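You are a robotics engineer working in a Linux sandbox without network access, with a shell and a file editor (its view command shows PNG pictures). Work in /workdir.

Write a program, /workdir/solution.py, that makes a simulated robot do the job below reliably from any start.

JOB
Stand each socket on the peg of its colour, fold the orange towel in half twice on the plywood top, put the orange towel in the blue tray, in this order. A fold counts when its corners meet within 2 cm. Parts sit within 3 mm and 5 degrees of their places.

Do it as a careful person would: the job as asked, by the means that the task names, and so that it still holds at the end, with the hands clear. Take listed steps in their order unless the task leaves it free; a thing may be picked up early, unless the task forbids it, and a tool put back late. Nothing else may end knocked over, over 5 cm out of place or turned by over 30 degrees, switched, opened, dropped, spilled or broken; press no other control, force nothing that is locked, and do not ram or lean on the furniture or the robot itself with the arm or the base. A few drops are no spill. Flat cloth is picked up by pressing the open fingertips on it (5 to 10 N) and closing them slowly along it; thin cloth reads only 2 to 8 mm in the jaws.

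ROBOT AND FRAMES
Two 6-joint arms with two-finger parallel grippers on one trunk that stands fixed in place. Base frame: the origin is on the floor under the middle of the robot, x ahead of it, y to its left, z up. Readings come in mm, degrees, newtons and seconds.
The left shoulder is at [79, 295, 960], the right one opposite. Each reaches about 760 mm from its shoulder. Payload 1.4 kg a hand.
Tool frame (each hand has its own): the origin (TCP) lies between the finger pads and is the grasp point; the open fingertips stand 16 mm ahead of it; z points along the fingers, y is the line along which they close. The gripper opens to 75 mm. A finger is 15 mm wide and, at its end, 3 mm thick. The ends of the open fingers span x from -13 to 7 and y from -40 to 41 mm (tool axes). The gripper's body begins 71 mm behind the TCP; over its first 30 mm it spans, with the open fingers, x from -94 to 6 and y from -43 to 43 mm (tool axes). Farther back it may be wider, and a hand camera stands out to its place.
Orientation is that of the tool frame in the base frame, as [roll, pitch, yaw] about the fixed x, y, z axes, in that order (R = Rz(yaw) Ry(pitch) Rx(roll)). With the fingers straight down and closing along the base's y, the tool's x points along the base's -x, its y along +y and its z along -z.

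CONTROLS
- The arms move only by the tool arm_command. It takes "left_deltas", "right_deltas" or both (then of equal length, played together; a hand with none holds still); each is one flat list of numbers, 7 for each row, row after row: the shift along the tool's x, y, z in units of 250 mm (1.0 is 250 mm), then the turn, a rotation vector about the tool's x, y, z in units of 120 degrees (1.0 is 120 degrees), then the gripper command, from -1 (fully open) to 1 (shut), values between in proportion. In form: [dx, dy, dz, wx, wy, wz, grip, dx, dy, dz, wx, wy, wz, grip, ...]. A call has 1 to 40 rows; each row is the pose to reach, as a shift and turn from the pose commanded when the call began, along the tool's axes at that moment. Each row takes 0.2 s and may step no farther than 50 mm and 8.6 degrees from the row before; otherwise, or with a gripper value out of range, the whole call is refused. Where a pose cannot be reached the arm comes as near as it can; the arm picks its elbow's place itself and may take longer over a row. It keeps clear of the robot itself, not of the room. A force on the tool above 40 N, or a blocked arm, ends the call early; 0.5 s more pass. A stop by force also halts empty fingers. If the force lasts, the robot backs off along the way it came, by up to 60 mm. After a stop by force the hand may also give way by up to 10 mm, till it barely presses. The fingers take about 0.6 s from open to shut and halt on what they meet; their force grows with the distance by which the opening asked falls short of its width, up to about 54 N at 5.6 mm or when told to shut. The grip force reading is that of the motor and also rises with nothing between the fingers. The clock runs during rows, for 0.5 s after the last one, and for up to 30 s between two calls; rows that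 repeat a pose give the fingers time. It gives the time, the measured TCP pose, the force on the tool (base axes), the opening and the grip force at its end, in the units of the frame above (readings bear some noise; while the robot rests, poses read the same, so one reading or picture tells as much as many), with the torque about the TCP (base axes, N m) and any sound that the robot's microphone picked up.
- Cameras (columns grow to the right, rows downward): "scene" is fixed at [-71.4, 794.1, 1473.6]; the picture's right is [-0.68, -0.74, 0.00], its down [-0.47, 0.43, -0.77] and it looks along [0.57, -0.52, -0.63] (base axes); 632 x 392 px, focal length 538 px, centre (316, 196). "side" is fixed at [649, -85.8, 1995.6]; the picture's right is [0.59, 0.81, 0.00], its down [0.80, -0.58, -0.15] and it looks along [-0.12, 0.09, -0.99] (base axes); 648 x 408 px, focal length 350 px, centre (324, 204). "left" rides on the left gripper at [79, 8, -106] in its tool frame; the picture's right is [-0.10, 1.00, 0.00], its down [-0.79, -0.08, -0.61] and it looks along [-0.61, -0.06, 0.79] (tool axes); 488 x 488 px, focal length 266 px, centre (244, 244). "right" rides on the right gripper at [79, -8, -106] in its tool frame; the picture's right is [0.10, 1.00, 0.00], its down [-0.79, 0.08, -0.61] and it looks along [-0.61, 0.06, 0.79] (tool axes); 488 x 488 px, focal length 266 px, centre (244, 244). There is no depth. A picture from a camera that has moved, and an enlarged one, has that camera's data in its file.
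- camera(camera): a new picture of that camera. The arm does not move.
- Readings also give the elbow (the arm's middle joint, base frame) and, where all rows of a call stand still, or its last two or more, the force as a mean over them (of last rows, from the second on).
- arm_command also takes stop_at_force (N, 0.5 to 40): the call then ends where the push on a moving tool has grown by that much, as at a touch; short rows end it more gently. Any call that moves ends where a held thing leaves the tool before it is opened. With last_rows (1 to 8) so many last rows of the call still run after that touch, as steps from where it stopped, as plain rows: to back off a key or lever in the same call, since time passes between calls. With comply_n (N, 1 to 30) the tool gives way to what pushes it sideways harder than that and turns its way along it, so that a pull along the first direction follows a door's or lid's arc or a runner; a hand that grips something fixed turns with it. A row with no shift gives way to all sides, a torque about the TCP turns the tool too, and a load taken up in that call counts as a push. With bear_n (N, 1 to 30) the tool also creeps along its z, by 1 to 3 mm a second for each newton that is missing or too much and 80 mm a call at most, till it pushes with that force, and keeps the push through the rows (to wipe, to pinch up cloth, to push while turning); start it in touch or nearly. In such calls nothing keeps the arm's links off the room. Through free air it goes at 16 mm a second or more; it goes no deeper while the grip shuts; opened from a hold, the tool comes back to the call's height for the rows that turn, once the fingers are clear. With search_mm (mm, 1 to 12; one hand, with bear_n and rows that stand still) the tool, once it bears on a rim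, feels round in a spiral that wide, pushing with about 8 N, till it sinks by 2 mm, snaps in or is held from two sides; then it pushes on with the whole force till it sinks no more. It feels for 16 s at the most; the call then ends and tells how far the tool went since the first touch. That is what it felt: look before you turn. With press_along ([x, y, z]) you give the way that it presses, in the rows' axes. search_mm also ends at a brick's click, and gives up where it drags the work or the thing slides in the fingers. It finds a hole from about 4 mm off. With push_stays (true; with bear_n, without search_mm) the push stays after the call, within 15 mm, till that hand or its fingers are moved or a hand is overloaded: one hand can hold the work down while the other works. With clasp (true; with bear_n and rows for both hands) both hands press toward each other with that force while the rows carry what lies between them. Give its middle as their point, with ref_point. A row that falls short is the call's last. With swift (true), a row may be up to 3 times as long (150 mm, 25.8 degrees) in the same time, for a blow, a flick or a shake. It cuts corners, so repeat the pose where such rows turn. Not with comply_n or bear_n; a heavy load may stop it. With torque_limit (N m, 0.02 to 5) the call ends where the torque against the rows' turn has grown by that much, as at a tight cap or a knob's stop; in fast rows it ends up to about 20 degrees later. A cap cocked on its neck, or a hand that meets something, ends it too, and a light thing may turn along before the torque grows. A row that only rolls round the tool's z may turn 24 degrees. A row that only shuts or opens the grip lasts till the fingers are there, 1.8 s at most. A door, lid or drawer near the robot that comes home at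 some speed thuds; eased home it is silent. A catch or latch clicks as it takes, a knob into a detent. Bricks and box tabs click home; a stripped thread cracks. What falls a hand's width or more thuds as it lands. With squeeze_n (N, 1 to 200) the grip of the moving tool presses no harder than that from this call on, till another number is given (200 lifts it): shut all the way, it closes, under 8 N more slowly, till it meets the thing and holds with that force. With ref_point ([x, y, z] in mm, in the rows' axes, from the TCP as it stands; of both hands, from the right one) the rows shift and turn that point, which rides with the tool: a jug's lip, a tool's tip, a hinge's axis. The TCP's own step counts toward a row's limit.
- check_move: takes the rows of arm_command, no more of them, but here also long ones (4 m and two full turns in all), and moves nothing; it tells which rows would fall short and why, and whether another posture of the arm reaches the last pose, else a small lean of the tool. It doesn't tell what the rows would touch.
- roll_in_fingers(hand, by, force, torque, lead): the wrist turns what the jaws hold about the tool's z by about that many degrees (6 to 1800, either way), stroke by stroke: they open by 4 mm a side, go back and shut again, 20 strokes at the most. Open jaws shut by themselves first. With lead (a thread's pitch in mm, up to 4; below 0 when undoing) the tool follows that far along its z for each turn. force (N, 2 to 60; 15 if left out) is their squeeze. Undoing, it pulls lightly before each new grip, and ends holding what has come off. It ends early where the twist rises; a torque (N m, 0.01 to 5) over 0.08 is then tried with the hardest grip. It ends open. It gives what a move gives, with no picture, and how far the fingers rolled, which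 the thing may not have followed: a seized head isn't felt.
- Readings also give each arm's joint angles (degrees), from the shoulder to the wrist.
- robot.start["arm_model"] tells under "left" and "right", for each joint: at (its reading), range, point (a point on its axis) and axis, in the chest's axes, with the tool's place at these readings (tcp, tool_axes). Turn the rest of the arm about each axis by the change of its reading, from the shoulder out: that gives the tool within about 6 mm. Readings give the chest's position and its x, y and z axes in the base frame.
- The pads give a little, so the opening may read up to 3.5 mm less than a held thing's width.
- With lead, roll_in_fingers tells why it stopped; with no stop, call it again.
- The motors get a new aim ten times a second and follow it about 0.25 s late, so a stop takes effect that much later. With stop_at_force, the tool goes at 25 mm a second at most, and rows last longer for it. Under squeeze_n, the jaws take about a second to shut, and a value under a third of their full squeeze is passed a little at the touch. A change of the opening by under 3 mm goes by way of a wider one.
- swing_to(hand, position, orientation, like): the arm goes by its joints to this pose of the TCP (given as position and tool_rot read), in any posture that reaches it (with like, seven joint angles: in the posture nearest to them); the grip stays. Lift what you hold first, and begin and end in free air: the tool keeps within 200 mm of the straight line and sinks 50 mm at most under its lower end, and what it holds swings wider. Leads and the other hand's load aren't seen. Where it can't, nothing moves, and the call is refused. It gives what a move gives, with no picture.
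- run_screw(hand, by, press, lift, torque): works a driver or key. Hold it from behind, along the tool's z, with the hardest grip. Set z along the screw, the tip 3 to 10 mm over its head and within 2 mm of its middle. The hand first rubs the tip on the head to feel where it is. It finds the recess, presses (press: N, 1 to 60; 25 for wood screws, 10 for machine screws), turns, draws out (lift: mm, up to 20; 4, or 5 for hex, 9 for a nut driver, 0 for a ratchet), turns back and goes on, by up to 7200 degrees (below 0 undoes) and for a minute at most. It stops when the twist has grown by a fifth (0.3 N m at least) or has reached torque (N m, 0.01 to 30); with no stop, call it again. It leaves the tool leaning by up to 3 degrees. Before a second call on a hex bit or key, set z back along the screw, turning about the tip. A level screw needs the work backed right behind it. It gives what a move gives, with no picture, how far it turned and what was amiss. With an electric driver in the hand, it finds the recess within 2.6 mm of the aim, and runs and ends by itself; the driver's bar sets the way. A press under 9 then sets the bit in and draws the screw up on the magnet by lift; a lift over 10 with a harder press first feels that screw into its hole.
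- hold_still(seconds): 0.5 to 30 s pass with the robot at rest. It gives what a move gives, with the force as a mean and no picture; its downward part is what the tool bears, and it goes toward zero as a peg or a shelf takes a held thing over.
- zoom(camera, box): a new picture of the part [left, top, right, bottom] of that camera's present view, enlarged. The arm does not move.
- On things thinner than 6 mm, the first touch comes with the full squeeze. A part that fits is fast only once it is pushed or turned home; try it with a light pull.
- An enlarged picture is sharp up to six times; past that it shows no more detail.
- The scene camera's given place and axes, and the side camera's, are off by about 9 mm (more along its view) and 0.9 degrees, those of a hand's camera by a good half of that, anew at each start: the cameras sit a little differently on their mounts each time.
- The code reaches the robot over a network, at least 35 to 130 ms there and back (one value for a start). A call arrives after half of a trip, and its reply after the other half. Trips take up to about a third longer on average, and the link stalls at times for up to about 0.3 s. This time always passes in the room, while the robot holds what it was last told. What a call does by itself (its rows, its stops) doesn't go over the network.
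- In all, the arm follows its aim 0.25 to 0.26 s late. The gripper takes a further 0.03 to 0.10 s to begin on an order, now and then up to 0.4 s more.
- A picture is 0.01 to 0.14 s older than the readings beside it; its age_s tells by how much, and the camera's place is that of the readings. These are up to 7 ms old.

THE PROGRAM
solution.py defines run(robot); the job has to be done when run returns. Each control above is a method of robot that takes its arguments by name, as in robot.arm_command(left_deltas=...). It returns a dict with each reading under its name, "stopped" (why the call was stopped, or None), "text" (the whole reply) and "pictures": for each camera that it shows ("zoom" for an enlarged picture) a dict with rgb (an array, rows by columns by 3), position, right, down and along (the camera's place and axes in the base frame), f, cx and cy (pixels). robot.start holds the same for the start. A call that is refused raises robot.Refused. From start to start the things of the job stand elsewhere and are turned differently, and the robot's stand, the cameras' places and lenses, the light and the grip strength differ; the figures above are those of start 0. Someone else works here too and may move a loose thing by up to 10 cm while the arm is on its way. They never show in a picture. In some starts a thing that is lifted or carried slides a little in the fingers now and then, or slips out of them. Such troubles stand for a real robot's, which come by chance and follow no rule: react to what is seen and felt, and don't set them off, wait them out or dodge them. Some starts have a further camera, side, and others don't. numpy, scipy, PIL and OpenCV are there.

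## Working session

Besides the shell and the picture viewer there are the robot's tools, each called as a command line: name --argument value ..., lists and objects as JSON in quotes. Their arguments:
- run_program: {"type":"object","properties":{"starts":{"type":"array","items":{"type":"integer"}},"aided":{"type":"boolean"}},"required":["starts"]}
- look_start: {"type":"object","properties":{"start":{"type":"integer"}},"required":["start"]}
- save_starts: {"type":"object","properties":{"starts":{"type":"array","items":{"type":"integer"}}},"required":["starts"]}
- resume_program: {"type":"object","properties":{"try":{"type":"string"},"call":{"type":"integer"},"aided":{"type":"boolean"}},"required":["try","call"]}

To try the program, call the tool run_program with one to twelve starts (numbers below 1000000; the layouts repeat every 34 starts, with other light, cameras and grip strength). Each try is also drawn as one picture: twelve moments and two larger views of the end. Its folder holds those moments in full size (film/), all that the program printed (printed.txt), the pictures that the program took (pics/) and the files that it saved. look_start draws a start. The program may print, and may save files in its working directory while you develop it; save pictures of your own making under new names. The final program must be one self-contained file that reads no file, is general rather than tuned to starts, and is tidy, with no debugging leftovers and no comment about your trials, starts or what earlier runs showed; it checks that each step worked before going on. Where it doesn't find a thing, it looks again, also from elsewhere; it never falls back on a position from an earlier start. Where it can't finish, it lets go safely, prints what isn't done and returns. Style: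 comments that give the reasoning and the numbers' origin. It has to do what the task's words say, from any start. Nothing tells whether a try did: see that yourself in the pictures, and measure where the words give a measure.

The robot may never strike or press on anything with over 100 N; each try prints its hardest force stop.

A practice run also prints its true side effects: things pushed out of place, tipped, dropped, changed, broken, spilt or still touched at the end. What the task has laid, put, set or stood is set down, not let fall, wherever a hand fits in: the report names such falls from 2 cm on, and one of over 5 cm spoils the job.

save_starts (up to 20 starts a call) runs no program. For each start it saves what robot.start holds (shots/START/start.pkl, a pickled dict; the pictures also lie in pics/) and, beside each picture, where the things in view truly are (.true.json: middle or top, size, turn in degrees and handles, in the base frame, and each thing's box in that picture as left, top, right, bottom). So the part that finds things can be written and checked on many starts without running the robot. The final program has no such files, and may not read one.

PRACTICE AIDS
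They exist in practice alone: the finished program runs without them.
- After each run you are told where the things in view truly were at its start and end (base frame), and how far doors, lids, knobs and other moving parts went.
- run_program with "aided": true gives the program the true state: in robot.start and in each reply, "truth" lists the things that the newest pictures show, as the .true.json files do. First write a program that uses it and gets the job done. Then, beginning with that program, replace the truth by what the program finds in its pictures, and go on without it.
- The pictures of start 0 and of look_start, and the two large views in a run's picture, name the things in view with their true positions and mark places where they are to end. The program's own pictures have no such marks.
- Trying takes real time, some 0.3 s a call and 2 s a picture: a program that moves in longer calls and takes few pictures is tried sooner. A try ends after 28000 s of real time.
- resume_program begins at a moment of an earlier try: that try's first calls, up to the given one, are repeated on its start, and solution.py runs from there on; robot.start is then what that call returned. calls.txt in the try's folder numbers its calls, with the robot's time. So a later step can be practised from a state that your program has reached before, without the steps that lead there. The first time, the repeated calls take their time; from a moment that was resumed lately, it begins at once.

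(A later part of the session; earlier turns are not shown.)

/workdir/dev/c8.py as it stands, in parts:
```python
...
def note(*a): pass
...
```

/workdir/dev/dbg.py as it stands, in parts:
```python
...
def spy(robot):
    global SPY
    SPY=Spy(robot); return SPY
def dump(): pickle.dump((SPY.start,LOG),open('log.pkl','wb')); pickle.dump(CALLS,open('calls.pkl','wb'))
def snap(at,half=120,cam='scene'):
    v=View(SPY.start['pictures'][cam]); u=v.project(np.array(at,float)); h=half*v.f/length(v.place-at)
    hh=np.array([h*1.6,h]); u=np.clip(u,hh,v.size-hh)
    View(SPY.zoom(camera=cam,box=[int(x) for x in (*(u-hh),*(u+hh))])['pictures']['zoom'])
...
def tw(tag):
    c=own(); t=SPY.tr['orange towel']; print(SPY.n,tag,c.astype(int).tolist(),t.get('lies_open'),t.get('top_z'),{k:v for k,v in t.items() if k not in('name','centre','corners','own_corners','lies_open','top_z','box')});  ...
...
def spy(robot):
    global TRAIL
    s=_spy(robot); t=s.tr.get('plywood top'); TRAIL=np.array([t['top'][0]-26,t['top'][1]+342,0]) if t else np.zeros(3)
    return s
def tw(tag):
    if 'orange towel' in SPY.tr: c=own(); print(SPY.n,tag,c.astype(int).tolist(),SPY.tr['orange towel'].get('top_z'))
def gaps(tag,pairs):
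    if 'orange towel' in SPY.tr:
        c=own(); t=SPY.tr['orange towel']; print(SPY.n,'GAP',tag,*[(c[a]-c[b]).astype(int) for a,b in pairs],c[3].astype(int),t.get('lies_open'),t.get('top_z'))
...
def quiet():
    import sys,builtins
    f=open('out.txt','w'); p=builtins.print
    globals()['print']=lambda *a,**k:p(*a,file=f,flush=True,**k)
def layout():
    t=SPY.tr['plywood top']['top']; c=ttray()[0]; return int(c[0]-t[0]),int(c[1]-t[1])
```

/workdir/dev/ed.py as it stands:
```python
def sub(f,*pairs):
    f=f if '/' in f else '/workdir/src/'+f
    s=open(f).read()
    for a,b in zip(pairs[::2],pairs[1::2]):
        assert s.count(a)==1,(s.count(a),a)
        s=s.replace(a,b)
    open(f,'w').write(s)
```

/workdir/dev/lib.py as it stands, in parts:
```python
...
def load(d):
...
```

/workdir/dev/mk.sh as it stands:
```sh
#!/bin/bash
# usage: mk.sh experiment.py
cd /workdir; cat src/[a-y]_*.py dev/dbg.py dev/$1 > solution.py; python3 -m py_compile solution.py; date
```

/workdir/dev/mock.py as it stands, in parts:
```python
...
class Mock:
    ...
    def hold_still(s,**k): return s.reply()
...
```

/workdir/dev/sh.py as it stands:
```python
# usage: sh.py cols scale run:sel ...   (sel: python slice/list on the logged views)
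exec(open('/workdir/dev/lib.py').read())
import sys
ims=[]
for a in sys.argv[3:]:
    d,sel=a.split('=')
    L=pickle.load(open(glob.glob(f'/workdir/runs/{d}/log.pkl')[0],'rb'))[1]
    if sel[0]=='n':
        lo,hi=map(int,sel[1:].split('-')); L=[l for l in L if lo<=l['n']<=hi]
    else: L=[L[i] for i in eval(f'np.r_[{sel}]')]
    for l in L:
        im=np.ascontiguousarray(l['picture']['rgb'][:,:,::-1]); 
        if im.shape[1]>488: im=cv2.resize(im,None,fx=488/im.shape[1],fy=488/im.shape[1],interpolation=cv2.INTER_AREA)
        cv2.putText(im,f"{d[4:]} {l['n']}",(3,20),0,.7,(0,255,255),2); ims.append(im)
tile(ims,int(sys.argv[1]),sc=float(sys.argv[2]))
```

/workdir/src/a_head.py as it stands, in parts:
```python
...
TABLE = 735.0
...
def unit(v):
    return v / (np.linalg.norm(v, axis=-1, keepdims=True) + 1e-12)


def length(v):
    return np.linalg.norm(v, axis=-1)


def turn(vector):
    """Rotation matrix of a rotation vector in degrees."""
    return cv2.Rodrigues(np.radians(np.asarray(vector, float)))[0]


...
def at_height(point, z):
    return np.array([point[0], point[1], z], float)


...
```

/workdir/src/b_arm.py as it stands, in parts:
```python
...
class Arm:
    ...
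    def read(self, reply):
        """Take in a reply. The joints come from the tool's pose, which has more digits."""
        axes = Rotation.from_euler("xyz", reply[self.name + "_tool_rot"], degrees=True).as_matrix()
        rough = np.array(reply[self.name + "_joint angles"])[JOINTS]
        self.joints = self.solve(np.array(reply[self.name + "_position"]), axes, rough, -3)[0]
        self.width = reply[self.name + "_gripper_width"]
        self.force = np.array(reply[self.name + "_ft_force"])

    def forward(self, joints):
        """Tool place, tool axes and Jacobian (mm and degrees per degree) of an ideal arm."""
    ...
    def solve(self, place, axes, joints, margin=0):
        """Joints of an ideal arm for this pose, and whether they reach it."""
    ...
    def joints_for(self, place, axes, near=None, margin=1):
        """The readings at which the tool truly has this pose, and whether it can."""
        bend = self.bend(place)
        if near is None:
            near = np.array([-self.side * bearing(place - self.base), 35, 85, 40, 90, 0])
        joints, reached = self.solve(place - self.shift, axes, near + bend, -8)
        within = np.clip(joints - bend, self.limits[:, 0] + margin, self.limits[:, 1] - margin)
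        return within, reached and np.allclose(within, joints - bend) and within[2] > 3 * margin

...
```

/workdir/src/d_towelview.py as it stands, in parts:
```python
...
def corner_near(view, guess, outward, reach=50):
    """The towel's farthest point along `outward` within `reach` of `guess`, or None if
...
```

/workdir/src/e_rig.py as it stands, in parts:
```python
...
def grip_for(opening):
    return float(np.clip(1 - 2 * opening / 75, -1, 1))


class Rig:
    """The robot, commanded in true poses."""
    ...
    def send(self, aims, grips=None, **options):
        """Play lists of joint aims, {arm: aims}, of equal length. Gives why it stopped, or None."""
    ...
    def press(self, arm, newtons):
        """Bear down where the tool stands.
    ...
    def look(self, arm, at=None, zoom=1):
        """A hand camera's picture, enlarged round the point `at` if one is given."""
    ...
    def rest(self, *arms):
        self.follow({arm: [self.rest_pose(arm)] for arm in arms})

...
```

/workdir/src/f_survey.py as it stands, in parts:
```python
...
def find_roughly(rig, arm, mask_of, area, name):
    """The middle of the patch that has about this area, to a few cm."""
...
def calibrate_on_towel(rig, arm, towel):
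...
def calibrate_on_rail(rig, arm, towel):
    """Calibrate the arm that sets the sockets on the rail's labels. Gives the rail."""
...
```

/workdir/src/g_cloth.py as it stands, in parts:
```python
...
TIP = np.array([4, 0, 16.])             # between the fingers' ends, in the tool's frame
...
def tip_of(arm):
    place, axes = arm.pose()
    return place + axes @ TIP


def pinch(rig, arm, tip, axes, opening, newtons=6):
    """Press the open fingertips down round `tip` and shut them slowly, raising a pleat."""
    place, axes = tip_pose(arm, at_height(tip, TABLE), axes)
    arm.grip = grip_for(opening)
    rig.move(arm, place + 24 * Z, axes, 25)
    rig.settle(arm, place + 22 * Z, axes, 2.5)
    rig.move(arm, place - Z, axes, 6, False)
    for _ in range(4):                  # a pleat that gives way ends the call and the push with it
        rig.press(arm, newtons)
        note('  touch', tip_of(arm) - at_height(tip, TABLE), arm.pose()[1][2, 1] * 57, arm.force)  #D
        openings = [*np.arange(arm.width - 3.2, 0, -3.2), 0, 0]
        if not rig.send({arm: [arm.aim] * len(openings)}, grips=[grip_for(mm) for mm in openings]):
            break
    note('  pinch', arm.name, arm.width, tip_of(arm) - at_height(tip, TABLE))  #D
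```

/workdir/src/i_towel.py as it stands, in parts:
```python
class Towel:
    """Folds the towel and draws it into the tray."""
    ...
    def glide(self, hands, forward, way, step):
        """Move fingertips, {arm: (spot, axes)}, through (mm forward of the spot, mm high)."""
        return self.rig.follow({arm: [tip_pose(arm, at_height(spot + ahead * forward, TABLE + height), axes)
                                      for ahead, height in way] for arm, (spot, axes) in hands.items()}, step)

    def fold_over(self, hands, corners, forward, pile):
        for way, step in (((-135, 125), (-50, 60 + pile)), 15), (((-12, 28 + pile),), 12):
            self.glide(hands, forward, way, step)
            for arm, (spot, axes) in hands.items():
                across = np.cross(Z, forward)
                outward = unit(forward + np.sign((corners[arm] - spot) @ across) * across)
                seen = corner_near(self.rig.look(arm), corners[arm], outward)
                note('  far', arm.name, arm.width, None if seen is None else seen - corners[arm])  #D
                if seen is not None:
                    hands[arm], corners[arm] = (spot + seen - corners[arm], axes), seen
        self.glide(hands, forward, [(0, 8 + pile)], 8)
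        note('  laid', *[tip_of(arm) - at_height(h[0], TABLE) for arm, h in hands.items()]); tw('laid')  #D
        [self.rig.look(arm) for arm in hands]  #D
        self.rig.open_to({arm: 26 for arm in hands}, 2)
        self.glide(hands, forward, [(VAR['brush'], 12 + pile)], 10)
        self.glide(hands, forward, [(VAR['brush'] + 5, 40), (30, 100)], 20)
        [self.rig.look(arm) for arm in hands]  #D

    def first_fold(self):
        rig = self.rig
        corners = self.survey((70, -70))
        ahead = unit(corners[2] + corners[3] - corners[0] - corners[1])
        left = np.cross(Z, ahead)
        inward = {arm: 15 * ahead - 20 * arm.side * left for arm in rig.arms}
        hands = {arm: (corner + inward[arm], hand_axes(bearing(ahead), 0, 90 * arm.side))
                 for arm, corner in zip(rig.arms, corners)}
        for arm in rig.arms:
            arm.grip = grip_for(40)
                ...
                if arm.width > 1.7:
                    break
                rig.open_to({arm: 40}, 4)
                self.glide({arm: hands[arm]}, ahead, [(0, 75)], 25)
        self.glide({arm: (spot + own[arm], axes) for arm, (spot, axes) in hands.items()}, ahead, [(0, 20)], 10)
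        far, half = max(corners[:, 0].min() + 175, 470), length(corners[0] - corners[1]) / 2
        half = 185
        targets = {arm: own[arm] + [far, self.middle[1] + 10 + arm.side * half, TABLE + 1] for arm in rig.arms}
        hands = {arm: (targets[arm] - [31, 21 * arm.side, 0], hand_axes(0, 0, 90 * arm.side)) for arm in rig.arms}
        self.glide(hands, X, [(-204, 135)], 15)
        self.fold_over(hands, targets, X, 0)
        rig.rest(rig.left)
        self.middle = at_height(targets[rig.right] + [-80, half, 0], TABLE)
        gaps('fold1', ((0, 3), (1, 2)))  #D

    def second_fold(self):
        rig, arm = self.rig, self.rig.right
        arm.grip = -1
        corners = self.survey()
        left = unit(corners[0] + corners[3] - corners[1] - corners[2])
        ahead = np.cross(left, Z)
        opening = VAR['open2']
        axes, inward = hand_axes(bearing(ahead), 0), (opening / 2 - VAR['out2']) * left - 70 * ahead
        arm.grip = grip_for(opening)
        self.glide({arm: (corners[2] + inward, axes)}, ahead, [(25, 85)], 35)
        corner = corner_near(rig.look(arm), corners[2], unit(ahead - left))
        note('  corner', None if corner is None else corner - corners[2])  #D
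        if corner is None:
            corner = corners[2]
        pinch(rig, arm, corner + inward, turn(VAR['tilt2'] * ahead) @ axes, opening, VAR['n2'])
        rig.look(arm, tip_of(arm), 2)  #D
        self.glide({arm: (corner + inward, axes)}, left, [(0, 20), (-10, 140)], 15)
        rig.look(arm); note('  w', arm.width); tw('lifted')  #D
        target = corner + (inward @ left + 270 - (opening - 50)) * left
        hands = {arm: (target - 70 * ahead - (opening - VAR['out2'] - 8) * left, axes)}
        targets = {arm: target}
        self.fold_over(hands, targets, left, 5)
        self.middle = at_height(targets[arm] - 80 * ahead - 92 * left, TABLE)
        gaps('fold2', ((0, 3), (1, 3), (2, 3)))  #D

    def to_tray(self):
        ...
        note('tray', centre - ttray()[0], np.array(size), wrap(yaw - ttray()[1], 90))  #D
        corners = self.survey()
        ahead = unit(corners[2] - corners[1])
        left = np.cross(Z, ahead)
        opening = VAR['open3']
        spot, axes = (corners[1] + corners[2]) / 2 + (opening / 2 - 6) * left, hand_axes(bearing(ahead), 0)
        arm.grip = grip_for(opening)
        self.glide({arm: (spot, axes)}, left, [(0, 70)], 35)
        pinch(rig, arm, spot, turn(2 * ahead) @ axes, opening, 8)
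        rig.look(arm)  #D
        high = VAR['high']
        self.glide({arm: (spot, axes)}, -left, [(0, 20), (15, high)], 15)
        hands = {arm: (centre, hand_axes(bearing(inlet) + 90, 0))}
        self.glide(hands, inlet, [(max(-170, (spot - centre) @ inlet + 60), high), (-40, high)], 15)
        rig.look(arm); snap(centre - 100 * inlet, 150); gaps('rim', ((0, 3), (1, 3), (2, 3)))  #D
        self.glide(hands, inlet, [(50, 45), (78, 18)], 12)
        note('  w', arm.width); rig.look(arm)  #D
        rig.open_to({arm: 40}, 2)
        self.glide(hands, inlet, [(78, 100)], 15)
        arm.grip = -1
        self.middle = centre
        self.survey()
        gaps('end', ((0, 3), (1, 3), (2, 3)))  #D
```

View /workdir/view/a.png

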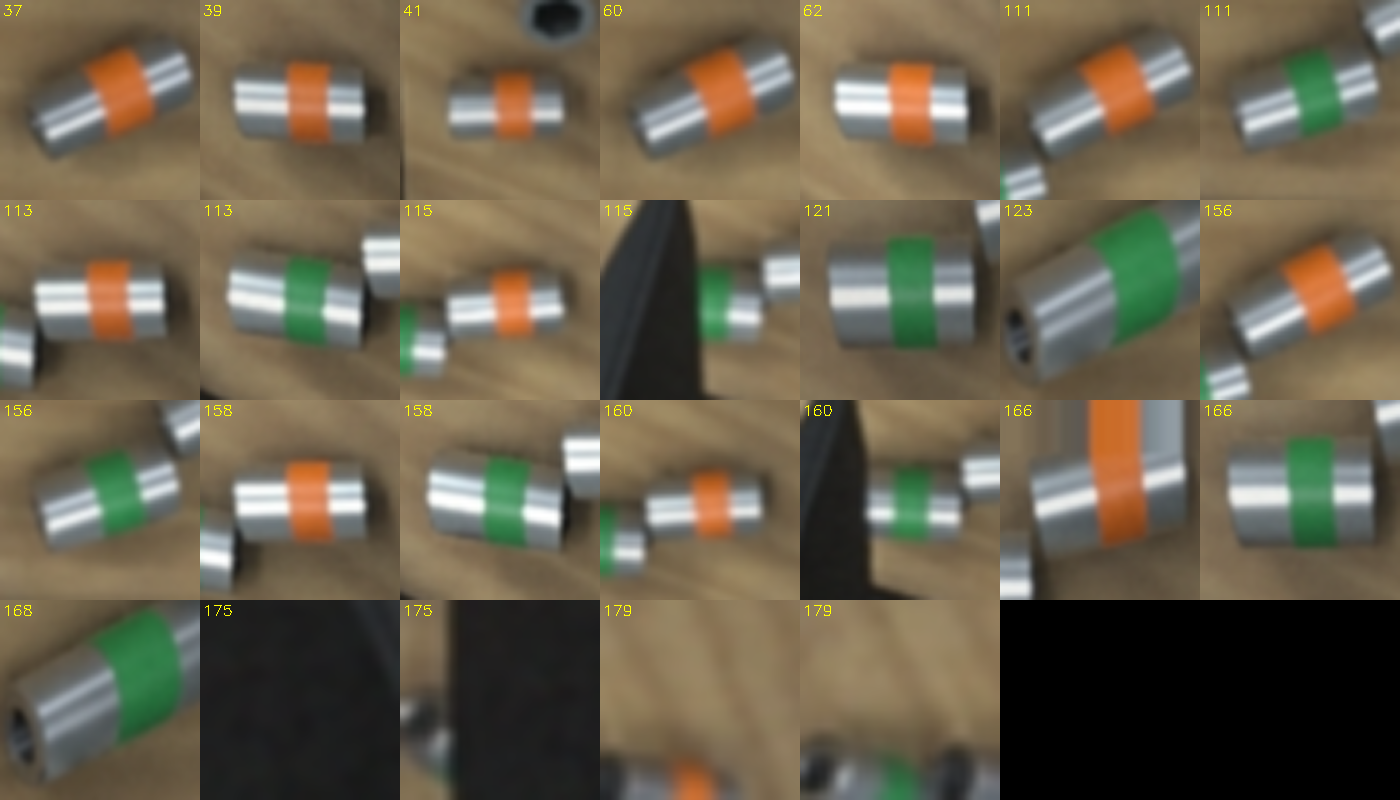

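```bash
cd /workdir && cat > dev/t4.py <<'E'
exec(open('/workdir/dev/lib.py').read())
import re
np.set_printoptions(precision=0,floatmode='fixed',sign=' ',formatter={'float':lambda x:'%4.0f'%x})
for d in sorted(glob.glob('runs/012*')):
    L=open(d+'/out.txt').read().split('\n')
    if not any('GAP fold2' in l for l in L): continue
    start,arms,V=load(d[5:]); arm=arms['right']; byn={v.n:v for v in V}
    num=lambda tag:[int(l.split()[0]) for l in L if tag in l]
    vec=lambda tag:[np.array(l.split('[')[1].split(']')[0].split(),float) if '[' in l else None for l in L if tag in l]
    C=lambda v:np.array(v.l['truth']['orange towel']['own_corners'])
    tip=lambda v:v.l['pose'][0]+v.l['pose'][1]@TIP
    vc=byn[num(' corner ')[-1]]; c=C(vc)
    seen=corner_near(vc,at_height(c[2],737),unit(X-Y))
    vp=byn[num(' pinch right')[-2]+1]
    f2=byn[num(' far right')[-1]]; cf=C(f2); s2=corner_near(f2,at_height(cf[3],737),unit(X+Y))
    vl=[v for v in V if v.n>num(' laid [')[-1]][0]; ve=[v for v in V if v.n>vl.n][0]; ce=C(ve)
    print(d[-2:],L[0][:2],'c1-c2',c[1]-c[2],'seen-c2',None if seen is None else (seen-c[2])[:2],'tip-c2',(tip(vp)-c[2])[:2],'c2 moved',(C(vp)[2]-c[2]),'| c0-c3',cf[0]-cf[3],'seen-c3',None if s2 is None else (s2-cf[3])[:2],'tip-c3',(tip(vl)-cf[3])[:2],'held',C(vl)[1]-tip(vl),C(vl)[2]-tip(vl),'end',ce[1]-ce[3],ce[2]-ce[3])
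E
python3 dev/t4.py
```

```text
34 0  c1-c2 [  -8    3   17] seen-c2 [  -3    5] tip-c2 [ -75   28] c2 moved [ -14   -7    0] | c0-c3 [   1   -5   10] seen-c3 [   9    5] tip-c3 [ -65  -30] held [  53  -17   32] [  60  -34   -6] end [   8    3    6] [  11   -4   16]
36 1  c1-c2 [  11    6    8] seen-c2 [  38   21] tip-c2 [ -35   38] c2 moved [   1    2    0] | c0-c3 [  62  -39   12] seen-c3 [  38  -32] tip-c3 [   3  -67] held [   6  -20   23] [  91 -217   -4] end [  13  -54   27] [  94 -259    0]
39 2  c1-c2 [  -7    3   16] seen-c2 [  -6   19] tip-c2 [ -80   38] c2 moved [ -16   -8    0] | c0-c3 [  -1   -3   14] seen-c3 [   8   25] tip-c3 [ -59  -11] held [  55  -30   33] [  59  -49   -6] end [  17    5    0] [  17    0   12]
40 3  c1-c2 [  -7    2   16] seen-c2 [  -2    0] tip-c2 [ -74   26] c2 moved [ -15  -10    2] | c0-c3 [  15  -23    7] seen-c3 [  21  -22] tip-c3 [ -51  -54] held [  51  -35   26] [ 148 -144  -12] end [   5   -1   31] [ 107 -147    0]
43 4  c1-c2 [  -6    1   15] seen-c2 [  -4    7] tip-c2 [ -77   28] c2 moved [ -14   -4    0] | c0-c3 [  -1    1   10] seen-c3 [   6   15] tip-c3 [ -65  -23] held [  57  -30   37] [  63  -30   -0] end [  20   20    1] [  20   15    8]
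45 5  c1-c2 [  -7    4   16] seen-c2 [  -2    1] tip-c2 [ -75   21] c2 moved [ -14   -7    0] | c0-c3 [   1   -5   11] seen-c3 [   9   -1] tip-c3 [ -62  -38] held [  57  -14   32] [  58  -29   -3] end [  11   -6    1] [  12  -13   20]
46 6  c1-c2 [  -5    2   15] seen-c2 [  -4  -13] tip-c2 [ -79   13] c2 moved [ -19   -5   10] | c0-c3 [  -2   -2   12] seen-c3 [  17   -7] tip-c3 [ -58  -62] held [  60   -5   32] [  64   -2    4] end [  31   16    3] [  33   -1   11]
47 7  c1-c2 [ -11    4   17] seen-c2 [  -0    4] tip-c2 [ -73   30] c2 moved [ -15   -4    0] | c0-c3 [   2   -5    1] seen-c3 [  -2    3] tip-c3 [ -71  -45] held [  56   -5   27] [  62  -28   -7] end [   1   -9    5] [   0  -14   22]
53 8  c1-c2 [  -8    4   15] seen-c2 [  -5   -1] tip-c2 [ -79   24] c2 moved [ -20   -4    3] | c0-c3 [  -1   -1   11] seen-c3 [   7    2] tip-c3 [ -61  -45] held [  61  -24   14] [  63  -22    1] end [   9    3    2] [   8    0   15]
59 9  c1-c2 [  -7    5   17] seen-c2 [  -3   22] tip-c2 [ -77   46] c2 moved [  -8    3    5] | c0-c3 [  -4   -1   15] seen-c3 [   5   24] tip-c3 [ -67  -23] held [  68  -41   11] [  71  -44   -1] end [   0  -33   29] [   4  -51   24]
65 11 c1-c2 [  -7    2   16] seen-c2 [  -0    4] tip-c2 [ -74   27] c2 moved [ -16    1   13] | c0-c3 [  -4   -3   14] seen-c3 [   6    3] tip-c3 [ -63  -43] held [  55  -23   17] [  61  -21    6] end [   0    4   11] [   1  -11    6]
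```

```bash
cd /workdir && python3 dev/sh.py 4 0.8 012_start34=n193-256
```

```text
(no output)
```

View /workdir/view/a.png

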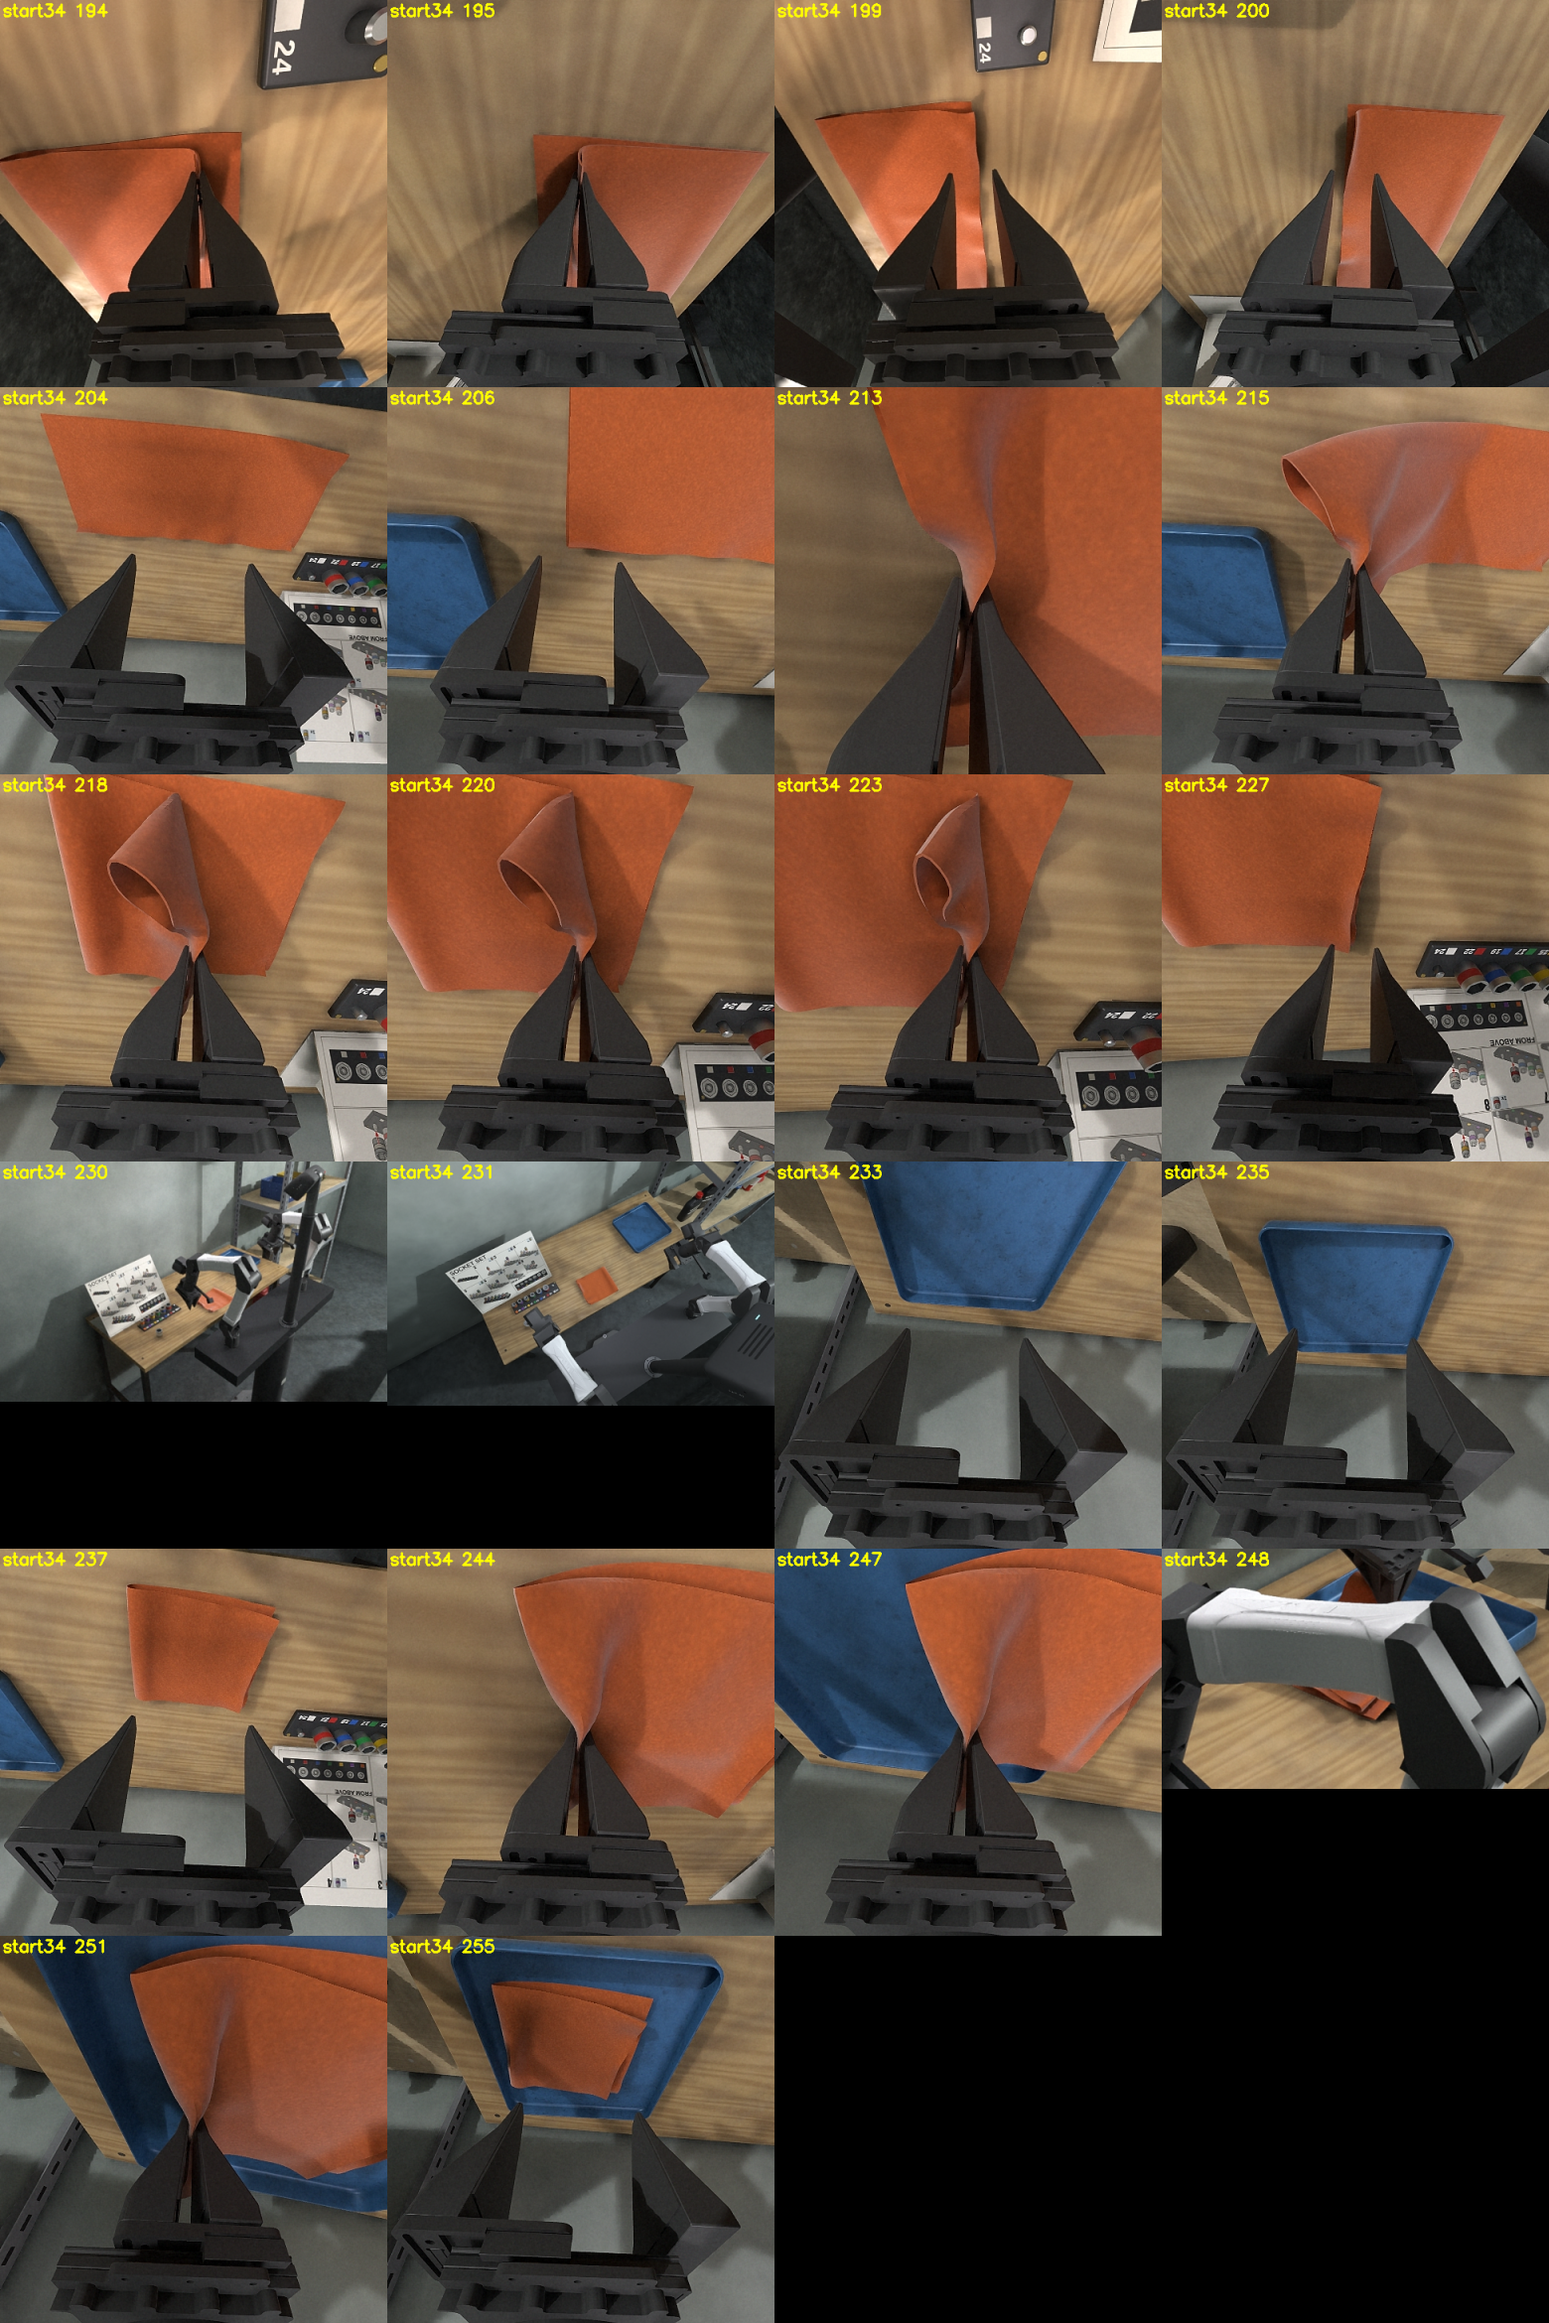

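```bash
cd /workdir && python3 - <<'E'
exec(open('/workdir/dev/ed.py').read())
sub('b_arm.py','within[2] > 3 * margin','within[2] > 7 * margin')
sub('g_cloth.py','''def pinch(rig, arm, tip, axes, opening, newtons=6):
    """Press the open fingertips down round `tip` and shut them slowly, raising a pleat."""
''','''def pinch(rig, arm, tip, axes, opening, newtons=6, drift=0):
    """Press the open fingertips down round `tip` and shut them slowly, raising a pleat."""
''','''        if not rig.send({arm: [arm.aim] * len(openings)}, grips=[grip_for(mm) for mm in openings]):
''','''        aims = [arm.aim + sideways * (arm.width - mm) / opening for mm in openings]
        if not rig.send({arm: aims}, grips=[grip_for(mm) for mm in openings]):
''','''    for _ in range(4):                  # a pleat''','''    sideways = np.linalg.solve(arm.forward(arm.joints)[2], np.r_[np.zeros(3) + drift, 0, 0, 0])
    for _ in range(4):                  # a pleat''','''arm.width, tip_of(arm) - at_height(tip, TABLE))  #D''','''arm.width, tip_of(arm) - at_height(tip, TABLE) - drift)  #D''')
sub('i_towel.py','''        [self.rig.look(arm) for arm in hands]  #D

    def first_fold''','''        [self.rig.look(arm) for arm in hands]  #D

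    def iron(self, arm, spot, axes, forward, pile, how):
        hands = {arm: (spot, axes)}
        arm.grip = 1
        self.glide(hands, forward, [(-25, 40)], 25)
        self.glide(hands, forward, [(-25, pile + 6), (how[0], pile + 3)], 6)
        self.rig.press(arm, 6)
        note('  iron', tip_of(arm) - spot); tw('ironing')  #D
        if how[1]:
            self.rig.robot.hold_still(seconds=how[1])
        self.glide(hands, forward, [(how[0], 20), (how[0], 90)], 15)
        self.rig.look(arm, spot, 2)  #D

    def first_fold''',
'''        rig.rest(rig.left)
''','''        gaps('brushed', ((0, 3), (1, 2)))  #D
        for arm, how in zip(rig.arms, VAR['iron1']):
            self.iron(arm, targets[arm] - 9 * arm.side * Y, hands[arm][1], X, 2, how)
        rig.rest(rig.left)
''','''[31, 21 * arm.side, 0]''','''[33, 18 * arm.side, 0]''',
'''(opening / 2 - VAR['out2']) * left - 70 * ahead''','''(opening / 2 - VAR['out2']) * left - VAR['in2'] * ahead''',
'''opening, VAR['n2'])
        rig.look(arm, tip_of(arm), 2)  #D
        self.glide({arm: (corner + inward, axes)}, left, [(0, 20), (-10, 140)], 15)
''','''opening, VAR['n2'], opening / 2 * left)
        inward = tip_of(arm) - corner
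        rig.look(arm, tip_of(arm), 2)  #D
        self.glide({arm: (corner + inward, axes)}, left, [(0, 20), (25, 45)], 12)
        rig.look(arm); note('  w', arm.width); tw('raised')  #D
        self.glide({arm: (corner + inward, axes)}, left, [(0, 140)], 15)
''','''(inward @ left + 270 - (opening - 50)) * left''','''(inward @ left + 270 - (opening - 45)) * left''',
'''target - 70 * ahead - (opening - VAR['out2'] - 8) * left''','''target + (inward @ ahead - 3) * ahead - (opening - VAR['out2'] - 6) * left''',
'''        gaps('fold2', ((0, 3), (1, 3), (2, 3)))  #D
''','''        gaps('brushed', ((0, 3), (1, 3), (2, 3)))  #D
        self.iron(arm, targets[arm] - 10 * ahead, axes, left, 6, VAR['iron2'])
        gaps('fold2', ((0, 3), (1, 3), (2, 3)))  #D
''','''        pinch(rig, arm, spot, turn(2 * ahead) @ axes, opening, 8)
''','''        pinch(rig, arm, spot, turn(VAR['tilt3'] * ahead) @ axes, opening, 7, (opening / 2 + 3) * left)
        spot = tip_of(arm); gaps('pinched', ((0, 3), (1, 3), (2, 3)))  #D
''','''; snap(centre - 100 * inlet, 150)''','','''[(50, 45), (78, 18)]''','''[(40, 45), (62, 18)]''','''[(78, 100)]''','''[(62, 100)]''')
E
cat > dev/e11.py <<'E'
KEYS=[(41,-419),(-107,-407),(-16,-394),(-91,-384),(-29,-419),(-71,-391),(48,-402),(-67,-407),(-2,-403),(23,-363),(42,-397),(-80,-390)]
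def run(robot):
    global VAR
    rig=Rig(spy(robot)); quiet()
    k=int(np.argmin(length(np.array(KEYS)-layout())))
    hows=[(-2,0),(-8,0),(-3,4),(3,0)]
    VAR=dict(brush=50,open2=(32,40,50)[k%3],out2=5,tilt2=5,n2=7,in2=(70,50)[k//6],open3=(32,42,52)[k//2%3],tilt3=(4,7)[k%2],high=60,iron1=(hows[k%4],hows[(k+2)%4]),iron2=hows[k//3]); print(k,VAR)
    try:
        rig.rest(*rig.arms)
        towel=find_roughly(rig,rig.left,cloth_mask,117000,'towel')
        rail=calibrate_on_rail(rig,rig.left,towel)
        rig.rest(rig.left)
        towel=find_roughly(rig,rig.right,cloth_mask,117000,'towel')
        calibrate_on_towel(rig,rig.right,towel)
        t=Towel(rig,towel); t.first_fold(); t.second_fold(); t.to_tray()
    except Exception:
        import traceback; print(traceback.format_exc())
    finally: dump()
E
dev/mk.sh e11.py && python3 dev/mock.py 11 | tail -30 | cut -c1-150
```

```text
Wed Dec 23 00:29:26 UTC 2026
90 GAP fold1 [-314  -38    0] [-315  -38    0] [564 217 736] 0.99 749.0
94 towel [182. 158. 182. 158.] 28756
96   corner [ 0.5 -0.9  0. ]
100   touch [-0.1 -0.1 -1.1] 4.95 [0 0 0]
101   pinch right 7.5 [-1.2  0.1 -1.3]
104   w 7.5
105 raised [[250, 179, 736], [295, -188, 736], [610, -150, 736], [564, 217, 736]] 749.0
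107   w 7.5
108 lifted [[250, 179, 736], [295, -188, 736], [610, -150, 736], [564, 217, 736]] 749.0
110   far right 7.5 None
112   far right 7.5 None
113   laid [-0. -0. 13.]
114 laid [[250, 179, 736], [295, -188, 736], [610, -150, 736], [564, 217, 736]] 749.0
120 GAP brushed [-314  -38    0] [-269 -405    0] [  46 -367    0] [564 217 736] 0.99 749.0
123   iron [-0.1 -8.2  6.6]
124 ironing [[250, 179, 736], [295, -188, 736], [610, -150, 736], [564, 217, 736]] 749.0
127 GAP fold2 [-314  -38    0] [-269 -405    0] [  46 -367    0] [564 217 736] 0.99 749.0
134 tray [  0.3  -0.2 -15. ] [263.5 263.8] -0.05
Traceback (most recent call last):
  File "/workdir/solution.py", line 1327, in run
    t=Towel(rig,towel); t.first_fold(); t.second_fold(); t.to_tray()
                                                         ~~~~~~~~~^^
  File "/workdir/solution.py", line 1234, in to_tray
    corners = self.survey()
  File "/workdir/solution.py", line 1118, in survey
    raise Trouble("the towel is nowhere to be seen")
S.Trouble: the towel is nowhere to be seen


sim 145.8 calls 75 pics 50 real 15.658058166503906
```

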